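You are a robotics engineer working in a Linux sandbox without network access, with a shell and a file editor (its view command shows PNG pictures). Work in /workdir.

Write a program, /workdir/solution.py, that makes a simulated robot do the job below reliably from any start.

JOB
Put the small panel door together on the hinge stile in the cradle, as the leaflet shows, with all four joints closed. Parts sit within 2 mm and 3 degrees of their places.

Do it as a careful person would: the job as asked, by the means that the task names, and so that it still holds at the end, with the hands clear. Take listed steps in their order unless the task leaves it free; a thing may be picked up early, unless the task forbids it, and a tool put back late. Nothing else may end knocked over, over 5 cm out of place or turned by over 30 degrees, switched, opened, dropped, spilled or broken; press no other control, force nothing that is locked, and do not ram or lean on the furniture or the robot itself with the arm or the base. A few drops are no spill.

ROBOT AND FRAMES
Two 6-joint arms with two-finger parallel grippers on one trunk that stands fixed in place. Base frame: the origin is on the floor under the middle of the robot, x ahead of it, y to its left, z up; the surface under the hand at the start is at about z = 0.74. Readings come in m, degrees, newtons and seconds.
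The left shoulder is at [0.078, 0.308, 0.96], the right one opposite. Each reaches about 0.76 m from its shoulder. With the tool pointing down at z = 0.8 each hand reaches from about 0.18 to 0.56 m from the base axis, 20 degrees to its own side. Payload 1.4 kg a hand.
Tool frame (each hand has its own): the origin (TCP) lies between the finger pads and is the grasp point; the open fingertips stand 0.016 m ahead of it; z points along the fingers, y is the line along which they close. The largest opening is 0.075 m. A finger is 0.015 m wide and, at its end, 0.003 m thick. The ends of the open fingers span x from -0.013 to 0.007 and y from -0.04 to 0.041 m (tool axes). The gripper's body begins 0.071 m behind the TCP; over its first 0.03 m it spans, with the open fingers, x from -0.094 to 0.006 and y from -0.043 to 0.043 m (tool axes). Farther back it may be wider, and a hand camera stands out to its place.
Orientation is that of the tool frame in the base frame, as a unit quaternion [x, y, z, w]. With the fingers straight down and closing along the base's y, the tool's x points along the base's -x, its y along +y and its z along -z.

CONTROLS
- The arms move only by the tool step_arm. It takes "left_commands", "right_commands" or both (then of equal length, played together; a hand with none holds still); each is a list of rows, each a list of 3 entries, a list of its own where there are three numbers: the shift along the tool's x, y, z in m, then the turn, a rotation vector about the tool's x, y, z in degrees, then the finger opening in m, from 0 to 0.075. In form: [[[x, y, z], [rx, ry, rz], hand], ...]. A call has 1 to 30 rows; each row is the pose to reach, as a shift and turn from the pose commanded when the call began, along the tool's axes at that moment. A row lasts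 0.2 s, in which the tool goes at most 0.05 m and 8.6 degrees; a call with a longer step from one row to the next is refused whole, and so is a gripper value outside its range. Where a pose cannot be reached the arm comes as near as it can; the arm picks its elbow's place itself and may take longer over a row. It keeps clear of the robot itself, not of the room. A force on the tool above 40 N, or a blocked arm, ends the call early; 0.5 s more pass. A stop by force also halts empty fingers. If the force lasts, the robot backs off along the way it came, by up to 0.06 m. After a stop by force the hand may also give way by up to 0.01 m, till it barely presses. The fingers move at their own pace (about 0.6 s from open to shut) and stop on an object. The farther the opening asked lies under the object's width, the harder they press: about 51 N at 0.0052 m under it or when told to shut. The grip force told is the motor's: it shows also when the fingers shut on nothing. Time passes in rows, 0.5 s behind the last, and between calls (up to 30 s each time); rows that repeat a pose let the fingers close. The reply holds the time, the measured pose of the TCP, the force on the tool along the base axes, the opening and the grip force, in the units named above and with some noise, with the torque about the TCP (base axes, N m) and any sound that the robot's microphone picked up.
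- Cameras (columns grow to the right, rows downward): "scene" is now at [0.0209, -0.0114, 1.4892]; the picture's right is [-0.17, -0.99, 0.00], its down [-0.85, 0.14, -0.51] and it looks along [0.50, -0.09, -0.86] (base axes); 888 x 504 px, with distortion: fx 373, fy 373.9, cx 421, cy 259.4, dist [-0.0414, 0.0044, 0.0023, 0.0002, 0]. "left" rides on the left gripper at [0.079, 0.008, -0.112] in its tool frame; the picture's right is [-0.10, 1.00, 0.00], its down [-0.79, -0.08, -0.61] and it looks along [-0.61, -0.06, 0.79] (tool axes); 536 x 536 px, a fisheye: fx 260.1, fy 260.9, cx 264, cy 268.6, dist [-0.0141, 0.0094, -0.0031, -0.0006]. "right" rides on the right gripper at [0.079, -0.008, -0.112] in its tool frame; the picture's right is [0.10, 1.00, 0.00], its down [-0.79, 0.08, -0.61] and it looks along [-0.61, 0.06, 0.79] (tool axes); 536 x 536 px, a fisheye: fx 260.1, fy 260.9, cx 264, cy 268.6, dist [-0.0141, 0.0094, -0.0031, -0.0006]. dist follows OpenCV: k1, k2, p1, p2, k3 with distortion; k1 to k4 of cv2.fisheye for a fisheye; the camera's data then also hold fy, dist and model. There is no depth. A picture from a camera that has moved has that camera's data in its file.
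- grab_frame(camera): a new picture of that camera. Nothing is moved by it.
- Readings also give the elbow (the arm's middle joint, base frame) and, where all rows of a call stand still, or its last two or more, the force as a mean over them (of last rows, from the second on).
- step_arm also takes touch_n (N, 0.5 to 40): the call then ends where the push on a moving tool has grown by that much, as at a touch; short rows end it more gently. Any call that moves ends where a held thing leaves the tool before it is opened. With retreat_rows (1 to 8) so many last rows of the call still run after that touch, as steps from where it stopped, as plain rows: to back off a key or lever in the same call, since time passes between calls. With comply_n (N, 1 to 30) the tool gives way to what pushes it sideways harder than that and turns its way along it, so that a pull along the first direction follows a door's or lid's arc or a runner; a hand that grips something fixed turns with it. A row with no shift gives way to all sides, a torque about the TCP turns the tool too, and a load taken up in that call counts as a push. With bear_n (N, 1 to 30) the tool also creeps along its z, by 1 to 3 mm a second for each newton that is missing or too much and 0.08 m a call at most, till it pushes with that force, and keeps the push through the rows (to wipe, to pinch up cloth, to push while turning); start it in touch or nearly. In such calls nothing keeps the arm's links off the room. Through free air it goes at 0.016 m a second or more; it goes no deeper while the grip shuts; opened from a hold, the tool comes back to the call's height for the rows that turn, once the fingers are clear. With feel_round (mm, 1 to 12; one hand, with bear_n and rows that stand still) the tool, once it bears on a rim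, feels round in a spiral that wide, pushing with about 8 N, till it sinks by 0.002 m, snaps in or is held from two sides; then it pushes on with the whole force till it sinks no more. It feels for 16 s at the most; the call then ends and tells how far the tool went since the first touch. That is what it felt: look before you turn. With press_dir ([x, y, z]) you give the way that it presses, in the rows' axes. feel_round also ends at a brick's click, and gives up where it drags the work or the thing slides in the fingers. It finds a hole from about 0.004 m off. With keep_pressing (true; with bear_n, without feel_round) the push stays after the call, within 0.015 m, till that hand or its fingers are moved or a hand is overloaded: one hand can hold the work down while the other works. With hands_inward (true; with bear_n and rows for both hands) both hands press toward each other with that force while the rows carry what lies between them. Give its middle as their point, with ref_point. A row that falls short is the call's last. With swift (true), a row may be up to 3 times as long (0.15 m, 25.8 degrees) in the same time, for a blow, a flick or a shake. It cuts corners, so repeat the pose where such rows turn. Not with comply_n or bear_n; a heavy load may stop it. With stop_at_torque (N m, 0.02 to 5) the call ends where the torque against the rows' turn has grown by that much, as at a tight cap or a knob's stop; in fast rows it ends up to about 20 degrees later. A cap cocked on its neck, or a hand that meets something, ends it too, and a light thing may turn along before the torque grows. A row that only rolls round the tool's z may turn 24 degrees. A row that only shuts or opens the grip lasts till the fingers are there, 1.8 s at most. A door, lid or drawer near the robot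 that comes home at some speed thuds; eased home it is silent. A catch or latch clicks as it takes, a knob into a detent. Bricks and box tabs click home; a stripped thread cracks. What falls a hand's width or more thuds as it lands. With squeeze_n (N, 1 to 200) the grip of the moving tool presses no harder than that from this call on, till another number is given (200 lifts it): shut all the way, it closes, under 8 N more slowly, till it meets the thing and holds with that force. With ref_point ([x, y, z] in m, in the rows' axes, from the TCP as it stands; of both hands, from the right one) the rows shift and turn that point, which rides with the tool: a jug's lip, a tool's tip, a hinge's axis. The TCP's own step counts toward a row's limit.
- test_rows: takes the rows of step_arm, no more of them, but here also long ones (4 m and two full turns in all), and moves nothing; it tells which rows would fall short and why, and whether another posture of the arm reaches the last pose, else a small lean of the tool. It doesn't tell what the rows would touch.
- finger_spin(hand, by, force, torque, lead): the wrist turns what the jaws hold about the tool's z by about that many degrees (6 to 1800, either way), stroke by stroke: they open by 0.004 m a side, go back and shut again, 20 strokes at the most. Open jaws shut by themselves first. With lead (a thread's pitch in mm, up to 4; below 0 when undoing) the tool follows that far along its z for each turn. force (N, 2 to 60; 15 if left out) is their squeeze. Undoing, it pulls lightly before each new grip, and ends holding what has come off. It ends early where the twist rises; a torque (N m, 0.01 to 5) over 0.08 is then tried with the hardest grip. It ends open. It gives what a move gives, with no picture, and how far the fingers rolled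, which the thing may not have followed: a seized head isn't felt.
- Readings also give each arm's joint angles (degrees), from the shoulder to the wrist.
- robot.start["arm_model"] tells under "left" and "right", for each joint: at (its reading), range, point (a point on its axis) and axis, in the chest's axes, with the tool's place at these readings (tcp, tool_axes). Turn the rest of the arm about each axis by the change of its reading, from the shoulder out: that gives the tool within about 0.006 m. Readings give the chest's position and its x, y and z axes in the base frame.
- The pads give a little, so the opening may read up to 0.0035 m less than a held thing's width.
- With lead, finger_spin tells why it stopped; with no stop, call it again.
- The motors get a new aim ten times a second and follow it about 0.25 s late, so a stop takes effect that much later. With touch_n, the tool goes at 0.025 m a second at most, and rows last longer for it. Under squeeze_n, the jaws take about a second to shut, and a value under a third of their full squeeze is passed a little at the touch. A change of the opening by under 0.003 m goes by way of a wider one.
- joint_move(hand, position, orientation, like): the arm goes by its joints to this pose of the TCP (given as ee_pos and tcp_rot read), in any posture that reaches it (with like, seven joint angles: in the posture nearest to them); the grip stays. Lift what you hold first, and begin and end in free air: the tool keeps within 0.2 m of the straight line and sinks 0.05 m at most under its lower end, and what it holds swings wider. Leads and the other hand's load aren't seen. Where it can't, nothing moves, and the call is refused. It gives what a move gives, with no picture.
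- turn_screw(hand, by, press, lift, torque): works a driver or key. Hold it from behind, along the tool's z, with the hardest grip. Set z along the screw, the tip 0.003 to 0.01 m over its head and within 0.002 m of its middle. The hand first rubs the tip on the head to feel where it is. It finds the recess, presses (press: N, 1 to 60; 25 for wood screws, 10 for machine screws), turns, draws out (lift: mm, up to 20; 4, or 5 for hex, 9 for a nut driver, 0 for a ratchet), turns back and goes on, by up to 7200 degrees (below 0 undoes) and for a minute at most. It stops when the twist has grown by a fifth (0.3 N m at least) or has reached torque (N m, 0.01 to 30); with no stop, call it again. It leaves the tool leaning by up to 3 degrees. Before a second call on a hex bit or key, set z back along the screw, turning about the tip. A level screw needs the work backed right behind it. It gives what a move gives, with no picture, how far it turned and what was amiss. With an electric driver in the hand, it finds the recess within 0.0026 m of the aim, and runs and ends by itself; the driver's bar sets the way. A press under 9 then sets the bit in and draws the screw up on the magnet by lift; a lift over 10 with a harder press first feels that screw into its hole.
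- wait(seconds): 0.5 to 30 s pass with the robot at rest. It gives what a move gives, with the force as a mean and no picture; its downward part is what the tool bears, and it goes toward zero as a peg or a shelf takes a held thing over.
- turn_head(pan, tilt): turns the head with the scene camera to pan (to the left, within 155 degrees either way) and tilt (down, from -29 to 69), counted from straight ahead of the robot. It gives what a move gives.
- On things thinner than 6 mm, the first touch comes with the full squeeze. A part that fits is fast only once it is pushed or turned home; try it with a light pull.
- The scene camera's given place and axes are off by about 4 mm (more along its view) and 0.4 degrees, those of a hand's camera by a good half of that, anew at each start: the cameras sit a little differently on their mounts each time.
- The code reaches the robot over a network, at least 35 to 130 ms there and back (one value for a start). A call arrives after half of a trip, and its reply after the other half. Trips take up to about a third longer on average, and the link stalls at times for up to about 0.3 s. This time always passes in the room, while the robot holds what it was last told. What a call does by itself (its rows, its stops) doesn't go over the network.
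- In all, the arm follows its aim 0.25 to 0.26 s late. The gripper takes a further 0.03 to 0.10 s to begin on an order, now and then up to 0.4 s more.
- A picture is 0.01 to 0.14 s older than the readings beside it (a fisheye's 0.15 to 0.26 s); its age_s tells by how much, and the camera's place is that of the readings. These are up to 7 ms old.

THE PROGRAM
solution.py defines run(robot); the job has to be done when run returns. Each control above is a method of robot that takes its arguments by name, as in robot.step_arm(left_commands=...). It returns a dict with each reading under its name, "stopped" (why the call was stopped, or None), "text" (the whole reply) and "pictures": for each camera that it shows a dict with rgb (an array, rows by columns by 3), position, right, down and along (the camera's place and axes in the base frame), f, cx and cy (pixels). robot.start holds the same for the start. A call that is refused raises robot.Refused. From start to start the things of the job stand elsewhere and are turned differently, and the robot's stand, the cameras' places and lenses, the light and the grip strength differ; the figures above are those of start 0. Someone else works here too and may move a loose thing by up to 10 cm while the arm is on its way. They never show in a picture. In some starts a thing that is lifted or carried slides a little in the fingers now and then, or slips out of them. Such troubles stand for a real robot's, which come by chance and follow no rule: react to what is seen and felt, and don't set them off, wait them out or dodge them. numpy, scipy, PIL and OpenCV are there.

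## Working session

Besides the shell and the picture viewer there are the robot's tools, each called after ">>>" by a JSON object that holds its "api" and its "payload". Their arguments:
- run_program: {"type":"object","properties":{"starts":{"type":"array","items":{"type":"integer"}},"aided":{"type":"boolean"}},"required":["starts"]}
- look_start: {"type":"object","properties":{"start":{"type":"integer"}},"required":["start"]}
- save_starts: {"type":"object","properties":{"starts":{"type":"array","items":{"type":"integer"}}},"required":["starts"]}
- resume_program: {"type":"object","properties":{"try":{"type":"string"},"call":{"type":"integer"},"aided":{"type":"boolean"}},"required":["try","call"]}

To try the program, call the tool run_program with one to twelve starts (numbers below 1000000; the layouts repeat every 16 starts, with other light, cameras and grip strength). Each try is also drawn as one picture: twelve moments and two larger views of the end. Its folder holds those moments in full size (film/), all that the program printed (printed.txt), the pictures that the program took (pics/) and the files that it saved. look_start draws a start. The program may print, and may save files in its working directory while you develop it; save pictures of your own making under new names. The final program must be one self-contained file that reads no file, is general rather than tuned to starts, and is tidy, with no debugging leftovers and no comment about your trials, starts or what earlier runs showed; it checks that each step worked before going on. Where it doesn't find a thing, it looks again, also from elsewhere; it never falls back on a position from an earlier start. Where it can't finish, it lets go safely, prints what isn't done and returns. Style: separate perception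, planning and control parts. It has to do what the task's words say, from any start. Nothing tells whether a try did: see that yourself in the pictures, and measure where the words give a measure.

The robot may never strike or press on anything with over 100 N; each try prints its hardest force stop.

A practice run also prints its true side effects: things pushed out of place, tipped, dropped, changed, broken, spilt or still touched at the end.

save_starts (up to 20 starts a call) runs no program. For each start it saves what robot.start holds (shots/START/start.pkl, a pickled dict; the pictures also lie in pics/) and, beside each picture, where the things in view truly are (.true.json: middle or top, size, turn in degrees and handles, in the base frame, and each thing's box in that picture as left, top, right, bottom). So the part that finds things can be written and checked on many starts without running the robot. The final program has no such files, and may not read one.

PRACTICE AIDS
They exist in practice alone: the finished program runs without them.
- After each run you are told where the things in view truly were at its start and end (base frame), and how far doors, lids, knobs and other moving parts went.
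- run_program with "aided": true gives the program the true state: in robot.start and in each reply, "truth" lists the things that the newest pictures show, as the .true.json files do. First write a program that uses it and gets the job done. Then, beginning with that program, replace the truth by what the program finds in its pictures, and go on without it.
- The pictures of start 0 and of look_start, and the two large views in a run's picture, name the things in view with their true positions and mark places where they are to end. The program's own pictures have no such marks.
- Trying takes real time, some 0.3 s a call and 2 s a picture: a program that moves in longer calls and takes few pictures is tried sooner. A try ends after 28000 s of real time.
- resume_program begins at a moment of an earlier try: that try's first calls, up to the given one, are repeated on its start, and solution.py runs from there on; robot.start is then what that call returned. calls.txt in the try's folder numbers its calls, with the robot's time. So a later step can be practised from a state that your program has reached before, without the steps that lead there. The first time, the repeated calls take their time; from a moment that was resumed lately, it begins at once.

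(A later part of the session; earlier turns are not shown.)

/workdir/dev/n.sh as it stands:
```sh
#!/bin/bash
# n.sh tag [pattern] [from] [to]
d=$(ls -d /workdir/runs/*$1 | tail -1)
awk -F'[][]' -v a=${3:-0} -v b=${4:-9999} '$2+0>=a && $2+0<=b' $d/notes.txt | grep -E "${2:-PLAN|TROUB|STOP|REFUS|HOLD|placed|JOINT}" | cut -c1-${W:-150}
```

```bash
cd /workdir/dev; W=220 ./n.sh 023_start88 "feet|station|jiggled|watcher|AGAIN|settle" 1037 1199 | head -90
```

```text
[1039]   settle [ -0.8  -6.2   1.9 -16.   -4.4  -2.6] 10.3mm 2.14 bias [-0.1 -2.6 -0.8  0.   0.3  2.2]
[1042] watcher [   5.5 -230.9   53.9] own [1. 0. 0.]
[1044]     feet [ 3.6  0.9 49.9  3.  -0.3 66.2] tilt [-0.4 -4.  -0.3] F [ 1.1 -0.5 -1.5] est-true [0.3 1.9 1.5] tilt 4
[1048]     feet [ 0.8  1.  27.4  0.8  0.3 28.3] tilt [-0.1 -0.2 -0.2] F [-0.2 -0.8 -1.4] est-true [0.8 2.1 0.4] tilt 0
[1051]     feet [ 0.4  0.7 28.3  0.4  0.7 28.4] tilt [ 0.2 -0.  -0. ] F [-0.8 -1.4 -1.5] est-true [ 0.4  2.1 -0.1] tilt 1
[1051]   station [26. 31.]
[1054]     feet [-0.9  1.5 34.  -0.9  1.2 35.8] tilt [ 0.2 -0.4 -0.1] F [ 1.3  0.2 -0.2] est-true [0.3 1.2 0.4] tilt 1
[1055]   jiggled 0 [ 4.2 -0.9 22.9  4.  -1.5 30.4]
[1058]     feet [-0.1  1.  28.2 -0.1  0.7 31.9] tilt [-0.2 -0.9 -0.1] F [ 0.8  1.6 -0.4] est-true [1.  3.8 0.5] tilt 1
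[1058]   station [17. 25.]
[1061]     feet [-1.4 -0.3 22.9 -1.4  0.3 28.3] tilt [-0.1 -1.3  0.2] F [-0.4  0.2 -1.7] est-true [0.9 1.4 1.1] tilt 1
[1062]   jiggled 0 [-0.6 -1.3 22.5 -0.6 -1.4 27.2]
[1065]     feet [ 0.1  1.2 23.1  0.   0.6 29.6] tilt [ 0.1 -1.6 -0.2] F [-2.  -1.1 -2.1] est-true [0.9 2.3 0.8] tilt 2
[1066]   jiggled 1 [-1.1  1.  22.7 -1.2  0.3 29.1]
[1069]     feet [-3.5  2.2 22.8 -3.6  1.3 27. ] tilt [ 0.2 -1.  -0.2] F [ 1.5  0.  -1.1] est-true [1.  2.4 0.4] tilt 1
[1072]     feet [-0.8 -1.9 26.8 -0.9 -1.  30.5] tilt [ 0.1 -0.9  0.2] F [ 0.3 -0.7 -1.2] est-true [0.9 2.  0.2] tilt 1
[1073]   jiggled 2 [ 1.8 -1.1 20.   1.7 -0.8 25.8]
[1076]     feet [-2.7  0.5 22.3 -2.7  1.1 25. ] tilt [-0.  -0.7  0.1] F [ 0.8 -0.1 -1.1] est-true [1.3 2.2 0.2] tilt 1
[1077]   jiggled 3 [ 0.1  3.5 17.5  0.   1.3 23.6]
[1080]     feet [-2.7 -0.6 24.7 -2.7 -0.9 25.8] tilt [ 0.2 -0.3 -0.1] F [ 0.8  1.2 -1.3] est-true [0.7 1.3 0.8] tilt 1
[1081]   jiggled 4 [ 2.6 -1.8 19.   2.5 -1.8 24.2]
[1084]     feet [-1.3  0.4 24.3 -1.3 -0.2 27.6] tilt [ 0.2 -0.8 -0.1] F [ 0.5  0.4 -0.3] est-true [1.2 1.4 0.4] tilt 1
[1087]     feet [-1.8  0.8 32.1 -1.8  0.2 33.7] tilt [ 0.4 -0.4 -0.1] F [-2.1 -0.9 -1.3] est-true [0.9 1.8 0.4] tilt 1
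[1088]   jiggled 5 [ 2.   0.6 18.1  1.9 -0.  24.4]
[1091]     feet [-3.4  0.6 25.3 -3.4  0.6 26.2] tilt [ 0.1 -0.2 -0. ] F [ 2.4 -0.5 -0.4] est-true [0.1 1.3 1.3] tilt 1
[1091]   AGAIN
[1094]     feet [-3.  -0.2 31.2 -3.   0.2 31.5] tilt [ 0.2 -0.1  0.1] F [-1.4 -0.4 -1.3] est-true [0.5 0.6 0.8] tilt 1
[1098]     feet [-0.2  2.7 34.8 -0.2  1.5 32.1] tilt [ 0.2  0.7 -0.3] F [ 0.4  0.7 -0.4] est-true [0.  2.  0.9] tilt 1
[1102]     feet [-0.2 -0.2 27.6 -0.2  0.1 28.7] tilt [-0.1 -0.3  0.1] F [ 0.4 -0.7 -0.4] est-true [0.4 2.1 0.6] tilt 0
[1102]   station [26. 31.]
[1105]     feet [-0.1  0.2 26.5 -0.1  0.  31.1] tilt [ 0.2 -1.1 -0. ] F [2.5 1.  0. ] est-true [0.2 0.7 1.3] tilt 1
[1105]   station [17. 25.]
[1108]     feet [-1.3 -4.4 23.2 -1.3 -1.7 28.2] tilt [-0.1 -1.2  0.7] F [ 0.6  0.2 -1.3] est-true [0.3 2.  1.2] tilt 1
[1109]   jiggled 0 [-2.4 -1.1 22.1 -2.5 -0.3 26.1]
[1112]     feet [-3.8  0.3 22.8 -3.9  1.3 25.8] tilt [ 0.2 -0.8  0.2] F [2.2 0.7 0.2] est-true [0.1 0.7 0.8] tilt 1
[1113]   jiggled 1 [-1.2  0.6 20.1 -1.2  1.3 22.9]
[1116]     feet [-0.7  0.1 22.9 -0.8  0.2 27.6] tilt [ 0.3 -1.2  0. ] F [ 0.4  1.2 -0.5] est-true [0.9 2.1 0.8] tilt 1
[1119]     feet [-0.9 -2.4 25.6 -0.9 -1.2 29.7] tilt [ 0.1 -1.   0.3] F [ 1.5  0.7 -1.2] est-true [0.1 0.9 1.2] tilt 1
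[1120]   jiggled 2 [ 0.2 -1.  20.2  0.1 -0.8 25.7]
[1123]     feet [-2.3 -1.3 22.6 -2.3 -0.6 25. ] tilt [-0.1 -0.6  0.2] F [-1.7 -0.3 -1.3] est-true [0.3 1.9 0.3] tilt 1
[1124]   jiggled 3 [-1.6 -1.5 19.6 -1.6 -1.4 22.4]
[1127]     feet [-3.5  0.6 22.7 -3.5  1.5 25.7] tilt [ 0.3 -0.7  0.2] F [-1.9 -1.   0.3] est-true [0.5 2.3 0.7] tilt 1
[1128]   jiggled 4 [-1.2 -2.1 20.3 -1.2 -1.  23.2]
[1131]     feet [-2.7 -1.9 26.9 -2.7 -0.3 29.9] tilt [ 0.3 -0.7  0.4] F [ 0.3 -0.3 -1.2] est-true [-0.1  1.6  0.9] tilt 1
[1134]     feet [-0.9 -2.1 24.9 -1.  -0.1 28.6] tilt [-0.1 -0.9  0.5] F [-0.5 -0.4 -1.9] est-true [0.1 1.8 1.3] tilt 1
[1135]   jiggled 5 [-3.   1.1 21.4 -3.   1.8 23.4]
[1138]     feet [-1.  -0.7 23.9 -1.1 -0.1 29.7] tilt [ 0.1 -1.4  0.1] F [-2.3 -0.8 -2.2] est-true [0.5 1.7 0.3] tilt 1
[1138]   AGAIN
[1141]     feet [-2.4 -1.4 26.7 -2.5 -1.2 32. ] tilt [ 0.1 -1.3  0.1] F [-0.2  0.  -1.1] est-true [-0.1  1.5  0.8] tilt 1
[1143]   settle [ 0.5  1.8  8.2 -7.   0.5  0.9] 5.8mm 0.33 bias [ 0.5 -6.9 -3.7 -9.8 -1.7 -0.4]
[1145]     feet [-0.5 -0.7 35.8 -0.5 -0.2 34.6] tilt [0.4 0.3 0.1] F [ 2.5  0.7 -0.6] est-true [0.3 1.5 1.7] tilt 1
[1145]   station [26. 31.]
[1148]     feet [ 0.3 -0.4 24.4  0.3  0.3 29.6] tilt [-0.2 -1.3  0.2] F [ 0.7  0.5 -0.7] est-true [0.5 2.1 0.5] tilt 1
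[1148]   station [17. 25.]
[1151]     feet [-3.1  2.1 22.9 -3.1  2.4 26.8] tilt [ 0.5 -0.9  0.1] F [-0.2 -0.1 -0.9] est-true [0.1 1.3 1.4] tilt 1
[1152]   jiggled 0 [-2.7  1.6 21.7 -2.8  0.8 23.8]
[1155]     feet [-3.3 -0.2 22.5 -3.3  0.5 27.1] tilt [ 0.2 -1.1  0.2] F [-1.6 -1.  -1.2] est-true [0.5 1.5 1.3] tilt 1
[1156]   jiggled 1 [-2.1  1.4 21.5 -2.1  1.6 23.3]
[1159]     feet [-1.7  1.5 22.7 -1.7  1.5 26.6] tilt [ 0.2 -0.9 -0. ] F [-3.  -1.5 -1. ] est-true [0.7 2.8 0.2] tilt 1
[1162]     feet [-1.2 -1.6 24.9 -1.2 -0.6 28.4] tilt [ 0.1 -0.9  0.3] F [-1.1  1.3 -1.8] est-true [0.6 2.4 1.2] tilt 1
[1163]   jiggled 2 [-1.1 -1.  20.5 -1.1 -0.5 23.6]
[1166]     feet [-3.7  0.  23.  -3.7  0.5 24.8] tilt [ 0.2 -0.4  0.1] F [0.5 0.  0.2] est-true [1.  0.9 1.4] tilt 1
[1167]   jiggled 3 [-2.6  0.5 21.  -2.6  0.9 23.2]
[1170]     feet [-2.4 -1.  22.9 -2.5  0.3 26.3] tilt [ 0.1 -0.8  0.3] F [ 0.9  0.6 -0.1] est-true [0.8 1.7 1.1] tilt 1
[1171]   jiggled 4 [-0.4  1.  19.  -0.4  0.7 22.5]
[1174]     feet [-2.9  0.9 22.4 -2.9  0.9 25.3] tilt [ 0.3 -0.7  0. ] F [-1.1  0.1 -1.3] est-true [0.3 1.5 0.3] tilt 1
[1174]   station [17. 17.]
[1177]     feet [-5.4  0.8 26.7 -5.4  0.6 23.5] tilt [ 0.8  0.8 -0. ] F [-0.1  0.3  0.6] est-true [0.6 1.8 0.6] tilt 2
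[1178]   jiggled 0 [-2.5 -0.3 26.3 -2.6  0.6 20.7]
[1181]     feet [-2.5 -0.2 22.7 -2.5  1.3 23.8] tilt [ 0.4 -0.3  0.4] F [-1.  -0.3 -1.8] est-true [0.2 1.8 0.7] tilt 1
[1182]   jiggled 1 [-4.1 -1.2 24.8 -4.1  0.1 21.9]
[1185]     feet [-2.2  1.3 24.5 -2.2  1.3 23.1] tilt [0.4 0.3 0. ] F [ 0.2 -0.6  0.1] est-true [0.8 2.6 1.3] tilt 1
[1188]     feet [-0.2 -1.6 22.9 -0.2 -0.9 23.2] tilt [-0.  -0.1  0.2] F [-1.3 -0.1 -1.3] est-true [-0.3  1.6  0.6] tilt 1
[1189]   jiggled 2 [-2.  -2.8 23.8 -2.  -1.4 21.1]
[1192]     feet [-2.4  0.1 22.8 -2.4  1.3 23. ] tilt [ 0.6 -0.1  0.3] F [-2.4 -0.9 -1. ] est-true [0.5 1.9 0.4] tilt 1
[1193]   jiggled 3 [-4.3  1.6 24.7 -4.3  1.7 21.4]
[1196]     feet [-4.6  2.1 25.4 -4.7  1.9 23.3] tilt [ 0.7  0.5 -0.1] F [-1.3  0.1  0. ] est-true [1.2 1.7 0.9] tilt 1
[1196]   AGAIN
[1199]     feet [-3.1  2.8 23.2 -3.1  2.2 23.6] tilt [ 0.7 -0.1 -0.1] F [ 0.4  0.7 -0.5] est-true [0.4 1.5 0.9] tilt 1
```

```bash
cd /workdir/dev; sed -n 1,250p p7z_steps.py
```

```text
# ======================================================================================================
# Planning: how to hold a part and bring it to its place
# ======================================================================================================

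Grip = collections.namedtuple('Grip', 'T width opening askew', defaults=[None])
Plan = collections.namedtuple('Plan', 'merit steps')
NO_PLAN = Plan(-np.inf, [])
RISE = 0.032


class Grips:
    """All ways to hold a shape by two opposite faces: the tool's pose in the shape's frame, the width and the firmness."""

    PAD = np.array([(x, 0, z) for x in (-6, 0, 5) for z in (14, 10, 6, 2, -2, -6)]) * MM
    TIP = np.array([(-8, 0, 16), (7, 0, 16)]) * MM

    def __init__(self, shape):
        half, e, columns = shape.blocks[0, 1], np.eye(3), []
        centres, radii = hand_balls(OPEN)
        solid = centres[:, 2] < -0.07
        for axis in np.flatnonzero(half < 0.03):
            a, b = (axis + 1) % 3, (axis + 2) % 3
            ticks = [np.linspace(-1, 1, 5 if half[k] < 0.03 else 7 if half[k] < 0.06 else 13) * (half[k] - min(8 * MM, 0.4 * half[k])) for k in (a, b)]
            spots = np.array([pose(None, u * e[a] + v * e[b]) for u, v in itertools.product(*ticks)])
            turns = np.array([frame((0, 0, 0), np.cos(turn) * e[a] + np.sin(turn) * e[b], flip * e[axis])
                              for turn, flip in itertools.product(np.arange(0, 360, 7.5) * DEG, (1, -1))])
            stack = backed((spots[:, None] @ turns).reshape(-1, 4, 4), 8 * MM)
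            covered = (np.abs(place(stack, self.PAD)) < half).all(-1).mean(1)
            room = (Body('part', shape, np.eye(4)).distance(place(stack, centres[solid])) - radii[solid]).min(1)
            keep = (covered > 0.45) & (room > 9 * MM)
            kinds = axis * len(turns) + np.tile(np.arange(len(turns)), len(spots))
            firmness = covered - 1 - 4 * np.linalg.norm(stack[:, :3, 3], axis=1)
            shallow = (np.abs(place(stack, self.TIP)) < half - 2.5 * MM).all((1, 2))
            columns.append([v[keep] for v in (stack, np.full(len(stack), 2 * half[axis]), firmness, kinds, shallow)])
        self.poses, self.widths, self.firmness, self.kinds, self.shallow = map(np.concatenate, zip(*columns))

    def including(self, grip):
        """A copy with one more grip at its end."""
        more = copy.copy(self)
        for name, value in dict(poses=grip.T, widths=grip.width, firmness=0, kinds=-1, shallow=False).items():
            setattr(more, name, np.concatenate([getattr(self, name), [value]]))
        return more

    def shortlist(self, merit, reaches=1):
        """The best usable grip for each direction of the hand and each of so many reaches along the part."""
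        order = np.argsort(-merit)[:np.isfinite(merit).sum()]
        kinds = 3 * self.kinds + (reaches > 1) * np.sign(np.round(self.poses[:, :3, 3].sum(1) / 0.12))
        return order[np.unique(kinds[order], return_index=True)[1]]


def backed(poses, distance):
    """Tool poses drawn back along their own z."""
    return poses @ pose(None, -distance * UP)


def raised(poses, height):
    return pose(None, height * UP) @ poses


def touching(spot, y, roll, tilt):
    """The tool's pose with its fingertips on a level face at the spot, tilted about y and rolled by so many degrees."""
    T = backed(frame(spot, -UP, y) @ pose(rot(EY * tilt * DEG) @ rot(UP * roll * DEG)), 0.016)
    return raised(T, spot[2] - apply(T, np.array(list(itertools.product((-8, 7), (-3, 3), (16,)))) * MM)[:, 2].min())


def pressing(calibrations, bench, bodies, spot):
    """The side and the tool pose with which the spot is best pressed from above."""
    options = []
    for side, calibration in calibrations.items():
        across = np.cross(UP, spot - [0.06, 0.3 * SIDES[side], 0])
        tools = np.array([touching(spot, across, roll, tilt) for roll in (0, -45, 45) for tilt in range(0, -71, -7)])
        _, room, gap = Space(calibration, bench, bodies, 0).rate(np.concatenate([raised(tools, 0.008), raised(tools, 0.03)]))
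        room, gap = room.reshape(2, -1).min(0), gap.reshape(2, -1).min(0)
        merit = np.where((room > 2) & (gap > 3 * MM), np.minimum(room, 10) / 40 - tools[:, 2, 2], -np.inf)
        options.append((merit.max(), side, tools[merit.argmax()]))
    merit, side, T = max(options, key=lambda option: option[0])
    if not np.isfinite(merit):
        raise Trouble('no hand reaches the spot to press on')
    return side, T


def over_bench(bench, tools):
    """Whether the fingertips are off the bench and the camera looks over it, for each of a stack of tool poses."""
    camera, tips = place(tools, np.array([CAMERA_BALLS[-1, :3], 0.015 * UP])).swapaxes(0, 1)
    return (camera[:, 2] > TABLE_Z + 0.018) & (bench.distance(tips) > 0)


def ease(calibration, bench, bodies, tools, widths, rise=RISE):
    """How easily an arm takes or leaves a part with the tool at each of the poses: merit, at best 0, and finger opening."""
    shape = tools.shape[:-2]
    tools, widths = tools.reshape(-1, 4, 4), np.broadcast_to(widths, shape).ravel()
    merit, opening = np.full(len(tools), -np.inf), np.zeros(len(tools))
    index = np.flatnonzero(over_bench(bench, tools))
    index = index[calibration.room(raised(tools[index], rise)) > 1]
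    tools = tools[index]
    q = calibration.joints(np.stack([tools, raised(tools, rise), backed(tools, 0.02), backed(tools, 0.04)], 1))
    room = calibration.slack(q).min(1)
    for width in np.unique(widths):
        rows = np.flatnonzero((room > 1) & (widths[index] == width))
        shut = Space(calibration, bench, bodies, width).clearance(q[rows, 0])
        rows, shut = rows[shut > 2 * MM], shut[shut > 2 * MM]
        for spare in (14 * MM, 9 * MM, 5.5 * MM):
            gap = np.minimum(shut, Space(calibration, bench, bodies, width + 2 * spare).clearance(q[rows].reshape(-1, 6)).reshape(-1, 4).min(1))
            value = np.sqrt(np.minimum(room[rows] / 12, 1)) + 2 * np.sqrt(np.clip(np.minimum(gap, spare) / (11 * MM), 0, 1)) - 3
            better = (gap > 2 * MM) & (value > merit[index[rows]])
            merit[index[rows[better]]], opening[index[rows[better]]] = value[better], width + 2 * spare
            rows, shut = rows[gap < np.minimum(shut, 9 * MM)], shut[gap < np.minimum(shut, 9 * MM)]
    return merit.reshape(shape), opening.reshape(shape)


def in_sight(tools, mount, points):
    """For each of a stack of tool poses, the share of the points that its camera sees past the fingers."""
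    cameras = tools @ mount
    local = directions((points - cameras[:, None, :3, 3]) @ cameras[:, :3, :3])
    return ((local[..., 2] > np.cos(54 * DEG)) & (local[..., 1] < -0.12 + 0.6 * np.maximum(np.abs(local[..., 0]) - 0.2, 0))).mean(1)


class Seat:
    """Where a part is to be set down: its pose, the two feet that lead the way, and their heights in mm on the way down."""

    def __init__(self, home, axes, feet, heights, flips=(), short=(0,), snug=True):
        self.home, self.axes, self.feet, self.heights = home, axes[:3, :3], apply(axes, feet), np.array(heights) * MM
        self.goals = [home] + [home @ pose(rot(axis * np.pi)) for axis in flips]
        self.short, self.snug, self.top, self.entered = short, snug, self.heights.max(), False

    @classmethod
    def in_door(cls, shape, cradle, end=0):
        if shape is RAIL:
            return cls(cradle @ pose(rot(UP * np.pi * (end > 0)), [end * 0.1175, 0, 0.055]), cradle, [(end * 0.1175, 0, -0.022)] * 2,
                       [(28, 28), (17, 17), (9, 9), (0, 0)], [EX])
        if shape is PANEL:
            return cls(cradle @ pose(None, 0.055 * UP), cradle, [(-0.1, 0, -0.007), (0.1, 0, -0.007)],
                       [(145, 145), (131, 131), (122, 126), (112, 120), (108, 110), (60, 60), (13, 13), (0, 0)], [EX, EY, UP], (0, 0.012, 0.025, 0.04))
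        return cls(cradle @ pose(None, 0.1325 * UP), cradle, [(-0.1175, 0, 0.11), (0.1175, 0, 0.11)],
                   [(29, 29), (26, 31), (17, 25), (17, 17), (9, 9), (0, 0)], [UP])

    @classmethod
    def at_rest(cls, shape, T):
        """On the bench, or in a slot of the panel rest if the part is above the bench there."""
        floor = (shape.corners @ T[2, :3]).min()
        if T[2, 3] + floor < TABLE_Z + 2 * MM:
            return cls(T, pose(None, T[:3, 3]), [floor * UP] * 2, [(20, 20), (0, 0)], snug=False)
        depth = 22 if shape is PANEL else 12
        return cls(T, T, [(-0.06, 0, floor), (0.06, 0, floor)], [(depth + 7, depth + 7), (depth - 5, depth + 2), (depth - 6, depth - 6), (0, 0)])

    def rest_of_way(self, T):
        """This seat for a part at T that is on its way in already."""
        rest, now = copy.copy(self), self.offsets(T)[:, 2]
        rest.heights = np.vstack([now, self.heights[(self.heights < now - 2 * MM).all(1) | ~self.heights.any(1)]])
        rest.goals, rest.top, rest.entered = [self.nearest(T)], now.max(), True
        rest.short = [short for short in self.short if short < max(now.min() - 0.01, MM)]
        return rest

    def nearest(self, T):
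        return min(self.goals, key=lambda goal: apart(goal, T)[1])

    def offsets(self, T):
        """Where each foot of a part at T is from its place, along the seat's axes."""
        return (apply(T @ inv(self.nearest(T)), self.feet) - self.feet) @ self.axes

    def pose(self, goal, offsets):
        """The part's pose at which its feet have these offsets."""
        moves, span = np.asarray(offsets) @ self.axes.T, self.feet[1] - self.feet[0]
        turn = np.cross(span, moves[1] - moves[0]) / max(span @ span, 1e-6)
        return shifted(turned(goal, turn, self.feet.mean(0)), moves.mean(0))

    def holds(self, T, height=3.5 * MM):
        """Whether a part at T is in this seat and no higher than that."""
        offsets = self.offsets(T)
        return apart(self.nearest(T), T)[1] < 8 * DEG and np.abs(offsets[:, :2]).max() < 6 * MM and offsets[:, 2].max() < height


class Planner:
    """Chooses arm, grip and steps in between that bring one part from where it is to one of the fittings."""

    GRIPS = {shape: Grips(shape) for shape in (RAIL, PANEL, STILE)}
    DETOUR = 0.8

    def __init__(self, calibrations, bench, bodies, part, seats, holder=None, mishaps=()):
        """holder is the side and the grip, if the part is in a hand already; mishaps are sides and tool poses that failed."""
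        self.calibrations, self.bench, self.bodies, self.part = calibrations, bench, bodies, part
        self.holder, self.mishaps = holder, mishaps
        self.grips = self.GRIPS[part.shape] if holder is None else self.GRIPS[part.shape].including(holder[1])
        self.fits = {side: self._fits(side, seats) for side in calibrations}
        self.flat = part.shape is PANEL and abs(part.T[2, 1]) > 0.96 and holder is None
        self.rise = 0 if any(seat.entered for seat in seats) else 0.07 if self.flat else RISE
        self.approaches, self.possible = self._askew() if self.flat else (self.grips.poses, np.ones(len(self.grips.poses), bool))

    def _askew(self):
        """No hand gets level with a panel that lies flat, so it comes from a little above; the panel swings into line on lifting."""
        up, poses = self.part.T[2, :3], self.grips.poses.copy()
        lean = np.maximum(17 * DEG + np.arcsin(poses[:, :3, 2] @ up), 0)
        poses[:, :3, :3] = Rotation.from_rotvec(directions(np.cross(up, poses[:, :3, 2])) * lean[:, None]).as_matrix() @ poses[:, :3, :3]
        centres, radii = hand_balls(0.034)
        return poses, (self.part.at(np.eye(4)).distance(place(poses, centres)) - radii).min(1) > 5 * MM

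    def _ease(self, side, T, chosen=slice(None), rise=RISE, taking=False):
        """Merit and opening for the chosen grips, with the part at T or at each of a stack of poses."""
        tools = T[..., None, :, :] @ (self.approaches if taking else self.grips.poses)[chosen]
        merit, opening = ease(self.calibrations[side], self.bench, self.bodies, tools, self.grips.widths[chosen], rise)
        return merit - self.distrust(side, tools), opening

    def distrust(self, side, tools):
        """A penalty for each of a stack of tool poses, which grows with the mishaps at poses like it."""
        count = sum((np.linalg.norm(tools[..., :3, 3] - T[:3, 3], axis=-1) < 0.045) & ((tools[..., :3, :3] * T[:3, :3]).sum((-1, -2)) > 1 + 2 * np.cos(20 * DEG))
                    for failed, T in self.mishaps if failed == side)
        return 0.35 * count ** 2

    def _takes(self, side):
        if self.holder is None:
            merit, opening = self._ease(side, self.part.T, rise=self.rise, taking=True)
            return np.where(self.possible, merit, -np.inf), opening
        merit = np.full(len(self.grips.poses), -np.inf)
        merit[-1] = 0 if side == self.holder[0] else -np.inf
        return merit, np.zeros(len(merit))

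    def _fits(self, side, seats):
        """For each grip, the merit of fitting the part with it and the step that does so."""
        calibration, merits, steps = self.calibrations[side], [], []
        if not seats:
            return np.full(len(self.grips.poses), -np.inf), []
        for seat in seats:
            for goal, short in itertools.product(seat.goals, seat.short):
                merit, opening = self._ease(side, raised(goal, short), rise=seat.top + 4 * MM - short)
                seen = in_sight(goal @ self.grips.poses, calibration.mount, np.linspace(*seat.feet, 3) + 0.01 * UP)
                merits.append(merit + 0.7 * (seen - 1) + self.grips.firmness - 25 * short)
                steps.append((seat, goal, short, opening))
        return np.max(merits, 0), [('fit', side, *steps[k][:3], steps[k][3][i]) for i, k in enumerate(np.argmax(merits, 0))]

    def _grip(self, i, opening):
        return Grip(self.grips.poses[i], self.grips.widths[i], opening)

    def _take(self, side, i, opening):
        return 'take', side, self._grip(i, opening)._replace(askew=self.approaches[i] if self.flat else None), self.rise

    def _onward(self, places):
        """For each of a stack of resting poses, the merit of taking the part from there straight to its place."""
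        best = np.full(len(places), -np.inf)
        for side, (merit, _) in self.fits.items():
            chosen = self.grips.shortlist(np.where(self.grips.shallow, merit, -np.inf), 3)
            best = np.maximum(best, (self._ease(side, places, chosen)[0] + merit[chosen]).max(1, initial=-np.inf))
        return best

    def _resting_places(self):
        """Poses at which the part can be left: on the bench, or in its slot in the panel rest."""
        shape, places = self.part.shape, []
        if shape is not PANEL:
            count = 2500
            stances = [stance(shape, roll, 90) for roll in (0, 180)] + ([stance(shape)] if shape is STILE else [stance(shape, roll, 90) for roll in (90, 270)])
            spots = RANDOM.uniform([0.28, -0.5, 0], [0.64, 0.55, 0], (count, 3))
```

```bash
cd /workdir/dev; cat d_show.py | head -70; sed -n 1,110p p2_parts.py; ls ../runs/023_start88/ | head -20; ls ../runs/023_start88/film
```

```text
def show(view,bodies,S=2,crop=None,others=(),pad=25):
    im=view.lens['rgb'][...,::-1].copy()
    im[view.free<.5]=(im[view.free<.5]*.6+[60,0,40]).astype(np.uint8)
    im=cv2.resize(im,None,fx=S,fy=S,interpolation=cv2.INTER_CUBIC);allp=[]
    for b in bodies:
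        e=Edges(view,b,[*bodies,*others],spacing=3)
        if not len(e): continue
        e.measure(3);_,gap,w=e.residuals(.8);allp.append(e.pixels)
        for u,ww in zip(e.pixels,w):
            cv2.circle(im,tuple(np.round(((u+.5)*S-.5)*16).astype(int)),16,(255,255,0) if ww>.15 else (255,0,255),-1,cv2.LINE_AA,4)
    if crop is True and allp:
        a=np.vstack(allp);lo=np.maximum(a.min(0)-pad,0).astype(int);hi=(a.max(0)+pad).astype(int);crop=(*lo,*hi)
    if crop and crop is not True: im=im[int(crop[1]*S):int(crop[3]*S),int(crop[0]*S):int(crop[2]*S)]
    return im
def fitto(im,w,h):
    s=min(w/im.shape[1],h/im.shape[0]);return cv2.resize(im,None,fx=s,fy=s,interpolation=cv2.INTER_AREA if s<1 else cv2.INTER_CUBIC)

_NOTES=[];_SNAP=[0]
def note(*a):
    line=f'[{_calls()}] '+' '.join(str(x) for x in a)
    if _OUT:
        with open(_OUT+'/notes.txt','a') as f: f.write(line+'\n')
    else: print(line)
_calls=lambda:0
_OUT=None
def snap(fit):
    for v in fit.views:
        _SNAP[0]+=1
        cv2.imwrite(f'{_OUT or "/tmp"}/fit{_calls():03d}_{_SNAP[0]%10}.jpg',show(v,fit.bodies,2,others=[b for b in fit.all if b not in fit.bodies]))
import pickle as _pk
def checkpoint(job,label):
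    job=JOB
    names={id(v):k for k,v in globals().items() if isinstance(v,(Shape,type)) and getattr(v,'__module__','')!='builtins' and k[0]!='_' and k[0].isupper() and k!='Rotation'}
    class P(_pk.Pickler):
        def persistent_id(s,o):
            if o is job.robot: return 'robot'
            if isinstance(o,(Fit,)): return 'None'
            return names.get(id(o))
    with open(f'{_OUT}/state_{label}.pkl','wb') as f: P(f).dump(job)
    note('CHECKPOINT',label)
def restore(robot,tag,label):
    import glob
    class U(_pk.Unpickler):
        def persistent_load(s,k): return robot if k=='robot' else None if k=='None' else globals()[k]
    job=U(open(sorted(glob.glob(f'/workdir/runs/{tag}*'))[-1]+f'/state_{label}.pkl','rb')).load();globals()['JOB']=job
    return job
def truths(job):
    out=[]
    for n,k,r in JOB.robot.log[::-1][:60]:
        if 'truth' in r and n in ('grab_frame','start'): out+=r['truth'] if isinstance(r['truth'],list) else r['truth']['things']
    return out
def tru(job,b):
    """true centre of body b relative to the hinge stile, cradle axes, mm"""
    T=truths(job);name={'r':'door rail','p':'plywood panel','s':'plain stile'}[b.name[0]];C=job.sight.named('cradle').T
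    h=[t for t in T if t['name']=='hinge stile']
    if h: job._h=np.array([*h[0]['centre'][:2],.797])
    if not hasattr(job,'_h'): return ''
    for t in T:
        d=(t['centre']-job._h)@C[:3,:3];mine=apply(inv(C),b.T[:3,3])
        if t['name']==name and np.linalg.norm(d-mine)<.04: return f"est-true {(mine-d)*1e3} tilt {t['tilt']}"
    return 'no truth'
def true_groove(job,b):
    T=[t for t in truths(job) if t['name']=='door rail' and np.linalg.norm(t['centre']-b.T[:3,3])<.022]
    if not T: return 0
    T.sort(key=lambda t:np.linalg.norm(t['centre']-b.T[:3,3]))
    y=T[0]['yaw']*DEG;return np.round(np.cos(y)*b.T[0,0]+np.sin(y)*b.T[1,0])
def say(p,part,C):
    o=f'{p.merit:.1f} '
    for s in p.steps:
        if s[0]=='take': g=s[2];o+=f"take {s[1][0]} w{g.width*1e3:.0f}/{g.opening*1e3:.0f} at{(g.T[:3,3]*1e3).round().astype(int)} tilt{np.degrees(np.arccos(-(part.T@g.T)[2,2])):.0f}; "
# ======================================================================================================
# The parts and their shapes
# ======================================================================================================

TABLE_Z = 0.74
WOOD, RED, WHITE = range(3)


def box(x, y, z):
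    """Two corners from three ranges in mm; a single number stands for a range symmetric about zero."""
    return np.array([(-r, r) if np.isscalar(r) else r for r in (x, y, z)], float).T * MM


class Shape:
    """Blocks with slots cut out of them, kept as solid boxes and as sample points on edges and faces."""

    def __init__(self, blocks, slots=(), materials=None):
        self.blocks = np.array(blocks)
        self.slots = np.array(slots).reshape(-1, 2, 3)
        self.materials = np.array(materials or [WOOD] * len(blocks))
        self.bounds = np.array([self.blocks[:, 0].min(0), self.blocks[:, 1].max(0)])
        self.corners = np.array([list(itertools.product(*block.T)) for block in self.blocks])
        grid = [np.unique(np.concatenate([self.blocks, self.slots])[:, :, k].round(7)) for k in range(3)]
        middles = np.stack(np.meshgrid(*[(g[1:] + g[:-1]) / 2 for g in grid], indexing='ij'), -1)
        solid = self._within(self.blocks, middles).any(-1) & ~self._within(self.slots, middles).any(-1)
        self.boxes = self._merge(grid, solid.copy())
        self.lines = list(self._lines(grid, np.pad(solid, 1)))
        self._sample_edges()
        self._sample_faces()

    @staticmethod
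    def _within(boxes, points):
        return ((points[..., None, :] > boxes[:, 0]) & (points[..., None, :] < boxes[:, 1])).all(-1)

    @staticmethod
    def _merge(grid, solid):
        boxes = []
        while solid.any():
            lo = np.argwhere(solid)[0]
            hi = lo + 1
            for k in range(3):
                while hi[k] < solid.shape[k]:
                    more = hi + np.eye(3, dtype=int)[k]
                    if not solid[tuple(map(slice, lo, more))].all():
                        break
                    hi = more
            solid[tuple(map(slice, lo, hi))] = False
            boxes.append([[grid[k][c[k]] for k in range(3)] for c in (lo, hi)])
        return np.array(boxes)

    @staticmethod
    def _lines(grid, solid):
        """Yields each edge as its two ends, the normals of its two faces and whether it is convex."""
        axis = np.eye(3)
        for k in range(3):
            a, b = (k + 1) % 3, (k + 2) % 3
            cells = np.transpose(solid, (a, b, k))
            for i, j in itertools.product(range(len(grid[a])), range(len(grid[b]))):
                base, start = axis[a] * grid[a][i] + axis[b] * grid[b][j], 0
                for around, run in itertools.groupby(map(tuple, cells[i:i + 2, j:j + 2, 1:-1].reshape(4, -1).T)):
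                    end = start + len(list(run))
                    if sum(around) in (1, 3):
                        convex = sum(around) == 1
                        odd, s = around.index(convex), 1 if convex else -1
                        yield (base + axis[k] * grid[k][start], base + axis[k] * grid[k][end],
                               s * axis[a] * (1 - 2 * (odd // 2)), s * axis[b] * (1 - 2 * (odd % 2)), convex)
                    start = end

    def _material_at(self, point):
        return self.materials[self._within(self.blocks, point).argmax()]

    def _sample_edges(self):
        rows, e = [], 0.2 * MM
        for number, (p, q, n1, n2, convex) in enumerate(self.lines):
            middle, length = (p + q) / 2, np.linalg.norm(q - p)
            if convex:
                slotted = [self._within(self.slots, middle + e * (a - b)).any()
                           and self._within(self.blocks, middle + e * (a - b)).any() for a, b in ((n1, n2), (n2, n1))]
                if all(slotted):
                    continue
                dark = n1 * slotted[0] + n2 * slotted[1]
                material = self._material_at(middle - e * (n1 + n2))
            else:
                first, second = self._material_at(middle + e * (n1 - n2)), self._material_at(middle + e * (n2 - n1))
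                if first == second:
                    continue
                dark, material = np.zeros(3), min(first, second)
                if first != material:
                    n1, n2 = n2, n1
            count = max(1, int((length - 2 * MM) / (1.5 * MM)))
            for i in range(count):
                s = 0.5 + (i - (count - 1) / 2) * 1.5 * MM / length
                rows.append([*(p + s * (q - p)), *unit(q - p), *n1, *n2, *dark, convex, material, number, i - count // 2])
        rows = np.array(rows)
        self.points, self.along, self.n1, self.n2, self.dark = (rows[:, 3 * i:3 * i + 3] for i in range(5))
        self.convex = rows[:, 15] > 0
        self.material, self.line, self.order = rows[:, 16:].astype(int).T

    def _sample_faces(self):
        rows = []
        for (lo, hi), material in zip(self.blocks, self.materials):
            ticks = [np.linspace(a, b, 2 * max(1, round((b - a) / (9 * MM))) + 1)[1::2] for a, b in zip(lo, hi)]
            for k, side in itertools.product(range(3), (0, 1)):
                normal = np.eye(3)[k] * (2 * side - 1)
                face = ticks[:k] + [[(lo, hi)[side][k]]] + ticks[k + 1:]
                rows += [[*p, *normal, material] for p in itertools.product(*face)]
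        rows = np.array(rows)
        outside = ~self._within(self.blocks, rows[:, :3] + 0.1 * MM * rows[:, 3:6]).any(-1)
        rows = rows[outside & ~self._within(self.slots, rows[:, :3] - 0.1 * MM * rows[:, 3:6]).any(-1)]
        rows = np.random.default_rng(0).permutation(rows)[:300]
calls.txt
faces.pkl
film
film.png
fit010_1.jpg
fit013_2.jpg
fit016_3.jpg
fit021_4.jpg
fit024_5.jpg
fit027_6.jpg
fit032_7.jpg
fit035_8.jpg
fit039_9.jpg
fit043_0.jpg
fit047_1.jpg
fit050_2.jpg
fit053_3.jpg
fit056_4.jpg
fit061_5.jpg
fit064_6.jpg
00_0s.png
01_96s.png
02_229s.png
03_366s.png
04_655s.png
05_923s.png
06_1237s.png
07_1684s.png
08_2084s.png
09_2434s.png
10_2655s.png
11_2977s.png
```

```bash
cd /workdir/dev; cat v.py; ls ../runs/023_start88/ | grep fit11 | head -40 | tr '\n' ' '; ls ../runs/023_start88/pics | tail -5
```

```text
# v.py tag call [call...] -> /tmp/a.jpg of the fit pictures
import cv2,numpy as np,glob,sys
d=sorted(glob.glob('/workdir/runs/*'+sys.argv[1]))[-1]
a=[cv2.imread(f)[:820] for c in sys.argv[2:] for f in sorted(glob.glob(f'{d}/fit{int(c):03d}_*.jpg'))]
n=min(len(a),2 if len(a) in(2,4) else 3);a+=[a[0]*0]*(-len(a)%n)
im=np.vstack([np.hstack(a[i:i+n]) for i in range(0,len(a),n)]);s=min(1,1400/im.shape[1])
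cv2.imwrite('/tmp/a.jpg',cv2.resize(im,None,fx=s,fy=s,interpolation=cv2.INTER_AREA))
fit1102_0.jpg fit1102_1.jpg fit1105_2.jpg fit1105_3.jpg fit1108_4.jpg fit1108_5.jpg fit1112_6.jpg fit1112_7.jpg fit1116_8.jpg fit1116_9.jpg fit1119_0.jpg fit1119_1.jpg fit111_7.jpg fit111_8.jpg fit1123_2.jpg fit1123_3.jpg fit1127_4.jpg fit1127_5.jpg fit1131_6.jpg fit1131_7.jpg fit1134_8.jpg fit1134_9.jpg fit1138_0.jpg fit1138_1.jpg fit1141_2.jpg fit1141_3.jpg fit1145_4.jpg fit1145_5.jpg fit1148_6.jpg fit1148_7.jpg fit1151_8.jpg fit1151_9.jpg fit1155_0.jpg fit1155_1.jpg fit1159_2.jpg fit1159_3.jpg fit1162_4.jpg fit1162_5.jpg fit1166_6.jpg fit1166_7.jpg 994_left.png
997_right.json
997_right.png
998_left.json
998_left.png
```

```bash
cd /workdir/dev; python v.py 023_start88 1192; sed -n 110,190p p2_parts.py
```

```text
        rows = np.random.default_rng(0).permutation(rows)[:300]
        self.skin, self.skin_normal, self.skin_material = rows[:, :3], rows[:, 3:6], rows[:, 6].astype(int)


CRADLE = Shape([box(165, 40, (-57, -23)), box(140, 9.5, (-23, 0))], [box(132.3, 3.4, (-8, 1))], [RED, WOOD])
RAIL = Shape([box(22.5, 9.5, 55), box(14.5, 3.1, 76.8)], [box((14.5, 23), 3.4, 56)])
PANEL = Shape([box(102, 3, 62)], materials=[WHITE])
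STILE = Shape([box(140, 9.5, 22.5)], [box(132.3, 3.4, (-23, -14.5))])
RAIL_REST = Shape([box(45, 75, 15)], [box(16.5, (36, 44), (-8, 16)), box(16.5, (-44, -36), (-8, 16))])
PANEL_REST = Shape([box(60, 75, 15)], [box(61, (36, 44), (-7, 16)), box(61, (-50.5, -29.5), (3, 16))])
FULL_REST = Shape([box(60, 75, 15), box(102, (37, 43), (-7, 117)), box(140, (-49.5, -30.5), (3, 48))], materials=[WOOD, WHITE, WOOD])
SLOTS = {PANEL: np.array([0, 40, 55]) * MM, STILE: np.array([0, -40, 25.5]) * MM}
LEAFLET = Shape([box(213, 1, (-50, 255))], materials=[WHITE])
LEAFLET_STAND = Shape([box(213, (-1, 70), (-50, 255))], materials=[WHITE])
THINGS = {'cradle': CRADLE, 'leaflet': LEAFLET, 'panel rest': PANEL_REST, 'rail rest': RAIL_REST,
          'panel': PANEL, 'stile': STILE, 'rail 1': RAIL, 'rail 2': RAIL}


def stance(shape, roll=0, pitch=0, lift=0):
    """The pose of a shape on the bench, turned about its own z by roll and then about the base's x by pitch."""
    R = rot(EX * pitch * DEG) @ rot(UP * roll * DEG)
    return pose(R, UP * (TABLE_Z + lift * MM - (shape.corners @ R[2]).min()))


LEANS = (58, 68, 78)
STANCES = {CRADLE: [stance(CRADLE)], RAIL_REST: [stance(RAIL_REST)], PANEL_REST: [stance(PANEL_REST)],
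           FULL_REST: [stance(FULL_REST)], LEAFLET: [stance(LEAFLET, pitch=-31)],
           RAIL: [stance(RAIL, 0, 90), stance(RAIL, 90, 90), stance(RAIL), stance(RAIL, 0, 90, 19), stance(RAIL, 0, 90, 32),
                  stance(RAIL, 90, 72)] + [stance(RAIL, 0, pitch) for pitch in LEANS],
           PANEL: [stance(PANEL, lift=8), stance(PANEL, 0, 90)] + [stance(PANEL, 0, pitch) for pitch in LEANS],
           STILE: [stance(STILE, lift=18), stance(STILE), stance(STILE, 0, 90), stance(STILE, 0, 90, 20)]}


class Body:
    """A thing with its estimated pose and the covariance of that.

    A seated part is anchored to its place. Of a rail, groove is the evidence that its +x face is the grooved one.
    """

    def __init__(self, name, shape, T, cov=None):
        self.name, self.shape, self.T = name, shape, T
        self.cov = spread(3, 2) if cov is None else cov
        self.groove, self.doubtful, self.anchor = 0.0, False, None

    def at(self, T):
        moved = Body(self.name, self.shape, T, self.cov)
        moved.groove = self.groove
        return moved

    def face_groove(self):
        """Turns a rail's frame round if the groove was seen on its other side."""
        if self.groove < 0:
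            self.T, self.groove, self.anchor = self.T @ pose(rot(UP * np.pi)), -self.groove, None

    @property
    def corners(self):
        return apply(self.T, self.shape.corners.reshape(-1, 3))

    def _local(self, points):
        back = inv(self.T).astype(np.float32)
        return back[:3, :3] @ np.reshape(points, (-1, 3)).astype(np.float32, copy=False).T + back[:3, 3:]

    def distance(self, points):
        """Signed distance of each point from the outline, with the slots taken as filled."""
        local, nearest = self._local(points), np.inf
        for lo, hi in self.shape.blocks[..., None].astype(np.float32):
            d = np.maximum(lo - local, local - hi)
            nearest = np.minimum(nearest, np.sqrt((np.maximum(d, 0) ** 2).sum(0)) + np.minimum(d.max(0), 0))
        return nearest.reshape(points.shape[:-1])

    def hides(self, eye, points):
        """Which of the points lie behind solid wood as seen from the eye."""
        eye = self._local(eye)
        ray = self._local(points) - eye
        ray = np.where(np.abs(ray) < 1e-9, 1e-9, ray)
        a, b = (self.shape.boxes[..., None].swapaxes(0, 1).astype(np.float32) - eye) / ray
        enter, leave = np.minimum(a, b).max(1), np.maximum(a, b).min(1)
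        return ((enter < leave) & (enter < 1) & (leave > 0)).any(0)
```

View /tmp/a.jpg

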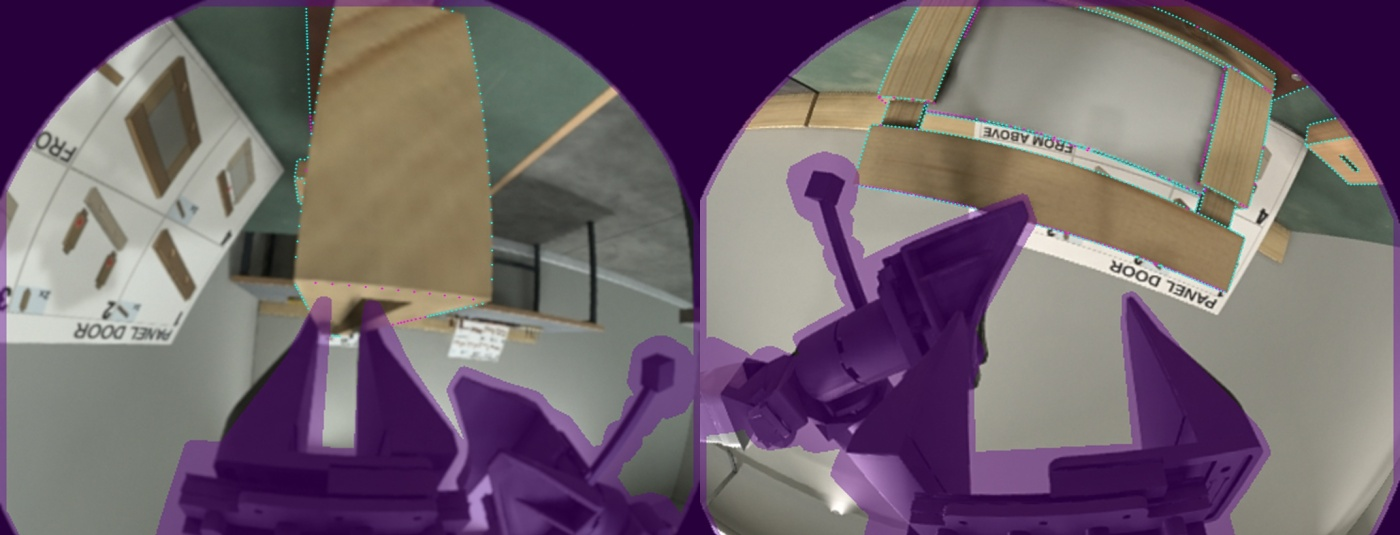

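```bash
cd /workdir/dev; W=220 ./n.sh 023_start88 "feet|watcher|AGAIN|station" 390 500 | sed 's/tilt \[.*\] est/est/' | head -40; echo; W=220 ./n.sh 023_start88 "feet|watcher|AGAIN|station" 857 925 | sed 's/tilt \[.*\] est/est/' | head -40;  python v.py 023_start88 420 880; ls ../runs/023_start88/ | grep -E "fit(4[0-4]|8[6-9])" | tr '\n' ' '
```

```text
[419] watcher [  91.  -216.9   81.7] own [1. 0. 0.]
[421]     feet [ 2.3 -0.4 55.3  2.3 -1.1 56.7] est-true [ 1.4  1.7 -0.5] tilt 0
[425]     feet [ 0.7  0.8 28.2  0.7  0.3 29.6] est-true [0.6 2.  1.4] tilt 1
[425]   station [26. 31.]
[428]     feet [ 0.4  0.5 26.1  0.4  0.7 30.2] est-true [0.7 1.3 1.6] tilt 1
[428]   station [17. 25.]
[431]     feet [-0.7  1.4 23.2 -0.7  1.2 29.1] est-true [0.9 2.  0.7] tilt 1
[435]     feet [-1.   0.3 23.3 -1.   0.9 28.5] est-true [0.6 1.2 1.4] tilt 1
[439]     feet [-1.2  0.1 22.8 -1.3  0.9 28.3] est-true [1.  1.8 1.1] tilt 1
[442]     feet [-0.2  1.  26.  -0.2  0.4 31.3] est-true [0.7 2.1 1.2] tilt 1
[446]     feet [-1.5  1.  23.1 -1.6  1.2 28.1] est-true [0.8 0.9 1.1] tilt 1
[450]     feet [-2.9  0.3 22.7 -3.   1.  26.2] est-true [0.3 1.3 0.9] tilt 1
[454]     feet [-3.6 -0.7 22.8 -3.6  0.3 23.4] est-true [1.3 1.8 0.6] tilt 1
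[457]     feet [-0.6 -0.9 28.9 -0.6 -0.4 28.3] est-true [1.6 1.4 1.1] tilt 1
[461]     feet [-2.7  0.3 22.4 -2.7  0.2 23.5] est-true [1.5 1.6 0.4] tilt 1
[461]   station [17. 17.]
[464]     feet [-1.9  3.3 27.7 -2.   2.5 23.2] est-true [ 2.   1.9 -0.1] tilt 2
[468]     feet [-1.8  2.9 26.9 -1.8  2.6 23.3] est-true [1.4 2.6 0.6] tilt 2
[472]     feet [-3.   3.1 26.6 -3.   3.5 23.4] est-true [0.9 1.  0.5] tilt 2
[475]     feet [ 0.4  0.1 29.   0.4  0.1 25.7] est-true [1.4 2.3 0.8] tilt 1
[479]     feet [-2.4  1.  27.7 -2.4  1.3 23.9] est-true [0.8 1.  1.3] tilt 1
[483]     feet [-2.4  0.9 27.  -2.4  1.5 23.3] est-true [1.5 1.7 0.6] tilt 2
[487]     feet [-1.2  2.8 26.3 -1.3  1.9 23.2] est-true [1.9 2.2 0.3] tilt 1
[490]     feet [ 1.5  0.7 30.1  1.5  0.4 27. ] est-true [1.8 1.9 0. ] tilt 1
[494]     feet [-1.   1.7 27.2 -1.1  1.2 23.6] est-true [2.1 2.7 0.9] tilt 1
[494]   AGAIN
[497]     feet [-0.8  0.6 29.2 -0.8  0.2 26.4] est-true [1.6 2.4 1.3] tilt 1
[500]     feet [ 0.4  1.1 29.3  0.4  0.8 28.5] est-true [1.9 2.3 0.4] tilt 1

[862] watcher [ -13.3 -210.8   27.9] own [1. 0. 0.]
[864]     feet [ 6.  -3.9 24.5  3.9 -1.2 55.7] est-true [0.6 1.8 0.4] tilt 8
[868]     feet [ 2.6  1.9 22.6  2.6  0.7 26. ] est-true [0.9 1.4 0.8] tilt 1
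[872]     feet [ 2.3 -1.2 24.9  2.2 -1.2 27.8] est-true [0.6 1.7 0.8] tilt 1
[876]     feet [ 0.4  1.1 28.6  0.4  0.2 28.6] est-true [1.1 1.4 1.1] tilt 0
[880]     feet [ 0.8  1.5 30.1  0.8  0.8 29.5] est-true [0.9 1.1 1.3] tilt 1
[880]   station [26. 31.]
[883]     feet [-1.4 -0.1 31.7 -1.4  1.  35.1] est-true [1.1 1.8 0.9] tilt 1
[887]     feet [-0.5  0.4 30.6 -0.5  0.9 33.8] est-true [1.3 2.7 0.7] tilt 1
[891]     feet [-2.5  0.4 28.3 -2.6  1.2 31.4] est-true [0.7 1.3 0.4] tilt 1
[891]   station [17. 25.]
[894]     feet [-4.   3.4 22.7 -4.1  2.8 28. ] est-true [1.1 1.5 0.8] tilt 1
[898]     feet [-3.5  1.3 23.2 -3.6  1.8 28.3] est-true [0.2 1.4 1.3] tilt 1
[902]     feet [-3.4  0.1 22.6 -3.4  1.4 27.8] est-true [0.4 2.1 0.7] tilt 1
[905]     feet [-1.9 -0.7 26.5 -1.9  0.7 31.8] est-true [0.4 1.5 0.7] tilt 1
[909]     feet [-4.3  3.  23.  -4.3  3.4 25.7] est-true [0.4 2.4 0.9] tilt 1
[913]     feet [-3.6 -1.5 24.3 -3.7  0.3 25.8] est-true [-0.2 -0.   0.6] tilt 1
[917]     feet [-3.7  2.2 27.1 -3.7  2.6 27.7] est-true [-0.2  1.5  1.9] tilt 1
[920]     feet [-1.9 -1.7 31.8 -1.9 -0.6 32. ] est-true [0.9 1.8 1.4] tilt 0
[924]     feet [-2.9 -0.1 30.5 -2.9  1.3 27.9] est-true [0.2 1.8 0.7] tilt 1
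[924]   AGAIN
fit400_3.jpg fit402_4.jpg fit404_5.jpg fit407_6.jpg fit413_7.jpg fit421_8.jpg fit421_9.jpg fit425_0.jpg fit425_1.jpg fit428_2.jpg fit428_3.jpg fit431_4.jpg fit431_5.jpg fit435_6.jpg fit435_7.jpg fit439_8.jpg fit439_9.jpg fit442_0.jpg fit442_1.jpg fit446_2.jpg fit446_3.jpg fit864_2.jpg fit864_3.jpg fit868_4.jpg fit868_5.jpg fit872_6.jpg fit872_7.jpg fit876_8.jpg fit876_9.jpg fit880_0.jpg fit880_1.jpg fit883_2.jpg fit883_3.jpg fit887_4.jpg fit887_5.jpg fit891_6.jpg fit891_7.jpg fit894_8.jpg fit894_9.jpg fit898_0.jpg fit898_1.jpg 
```

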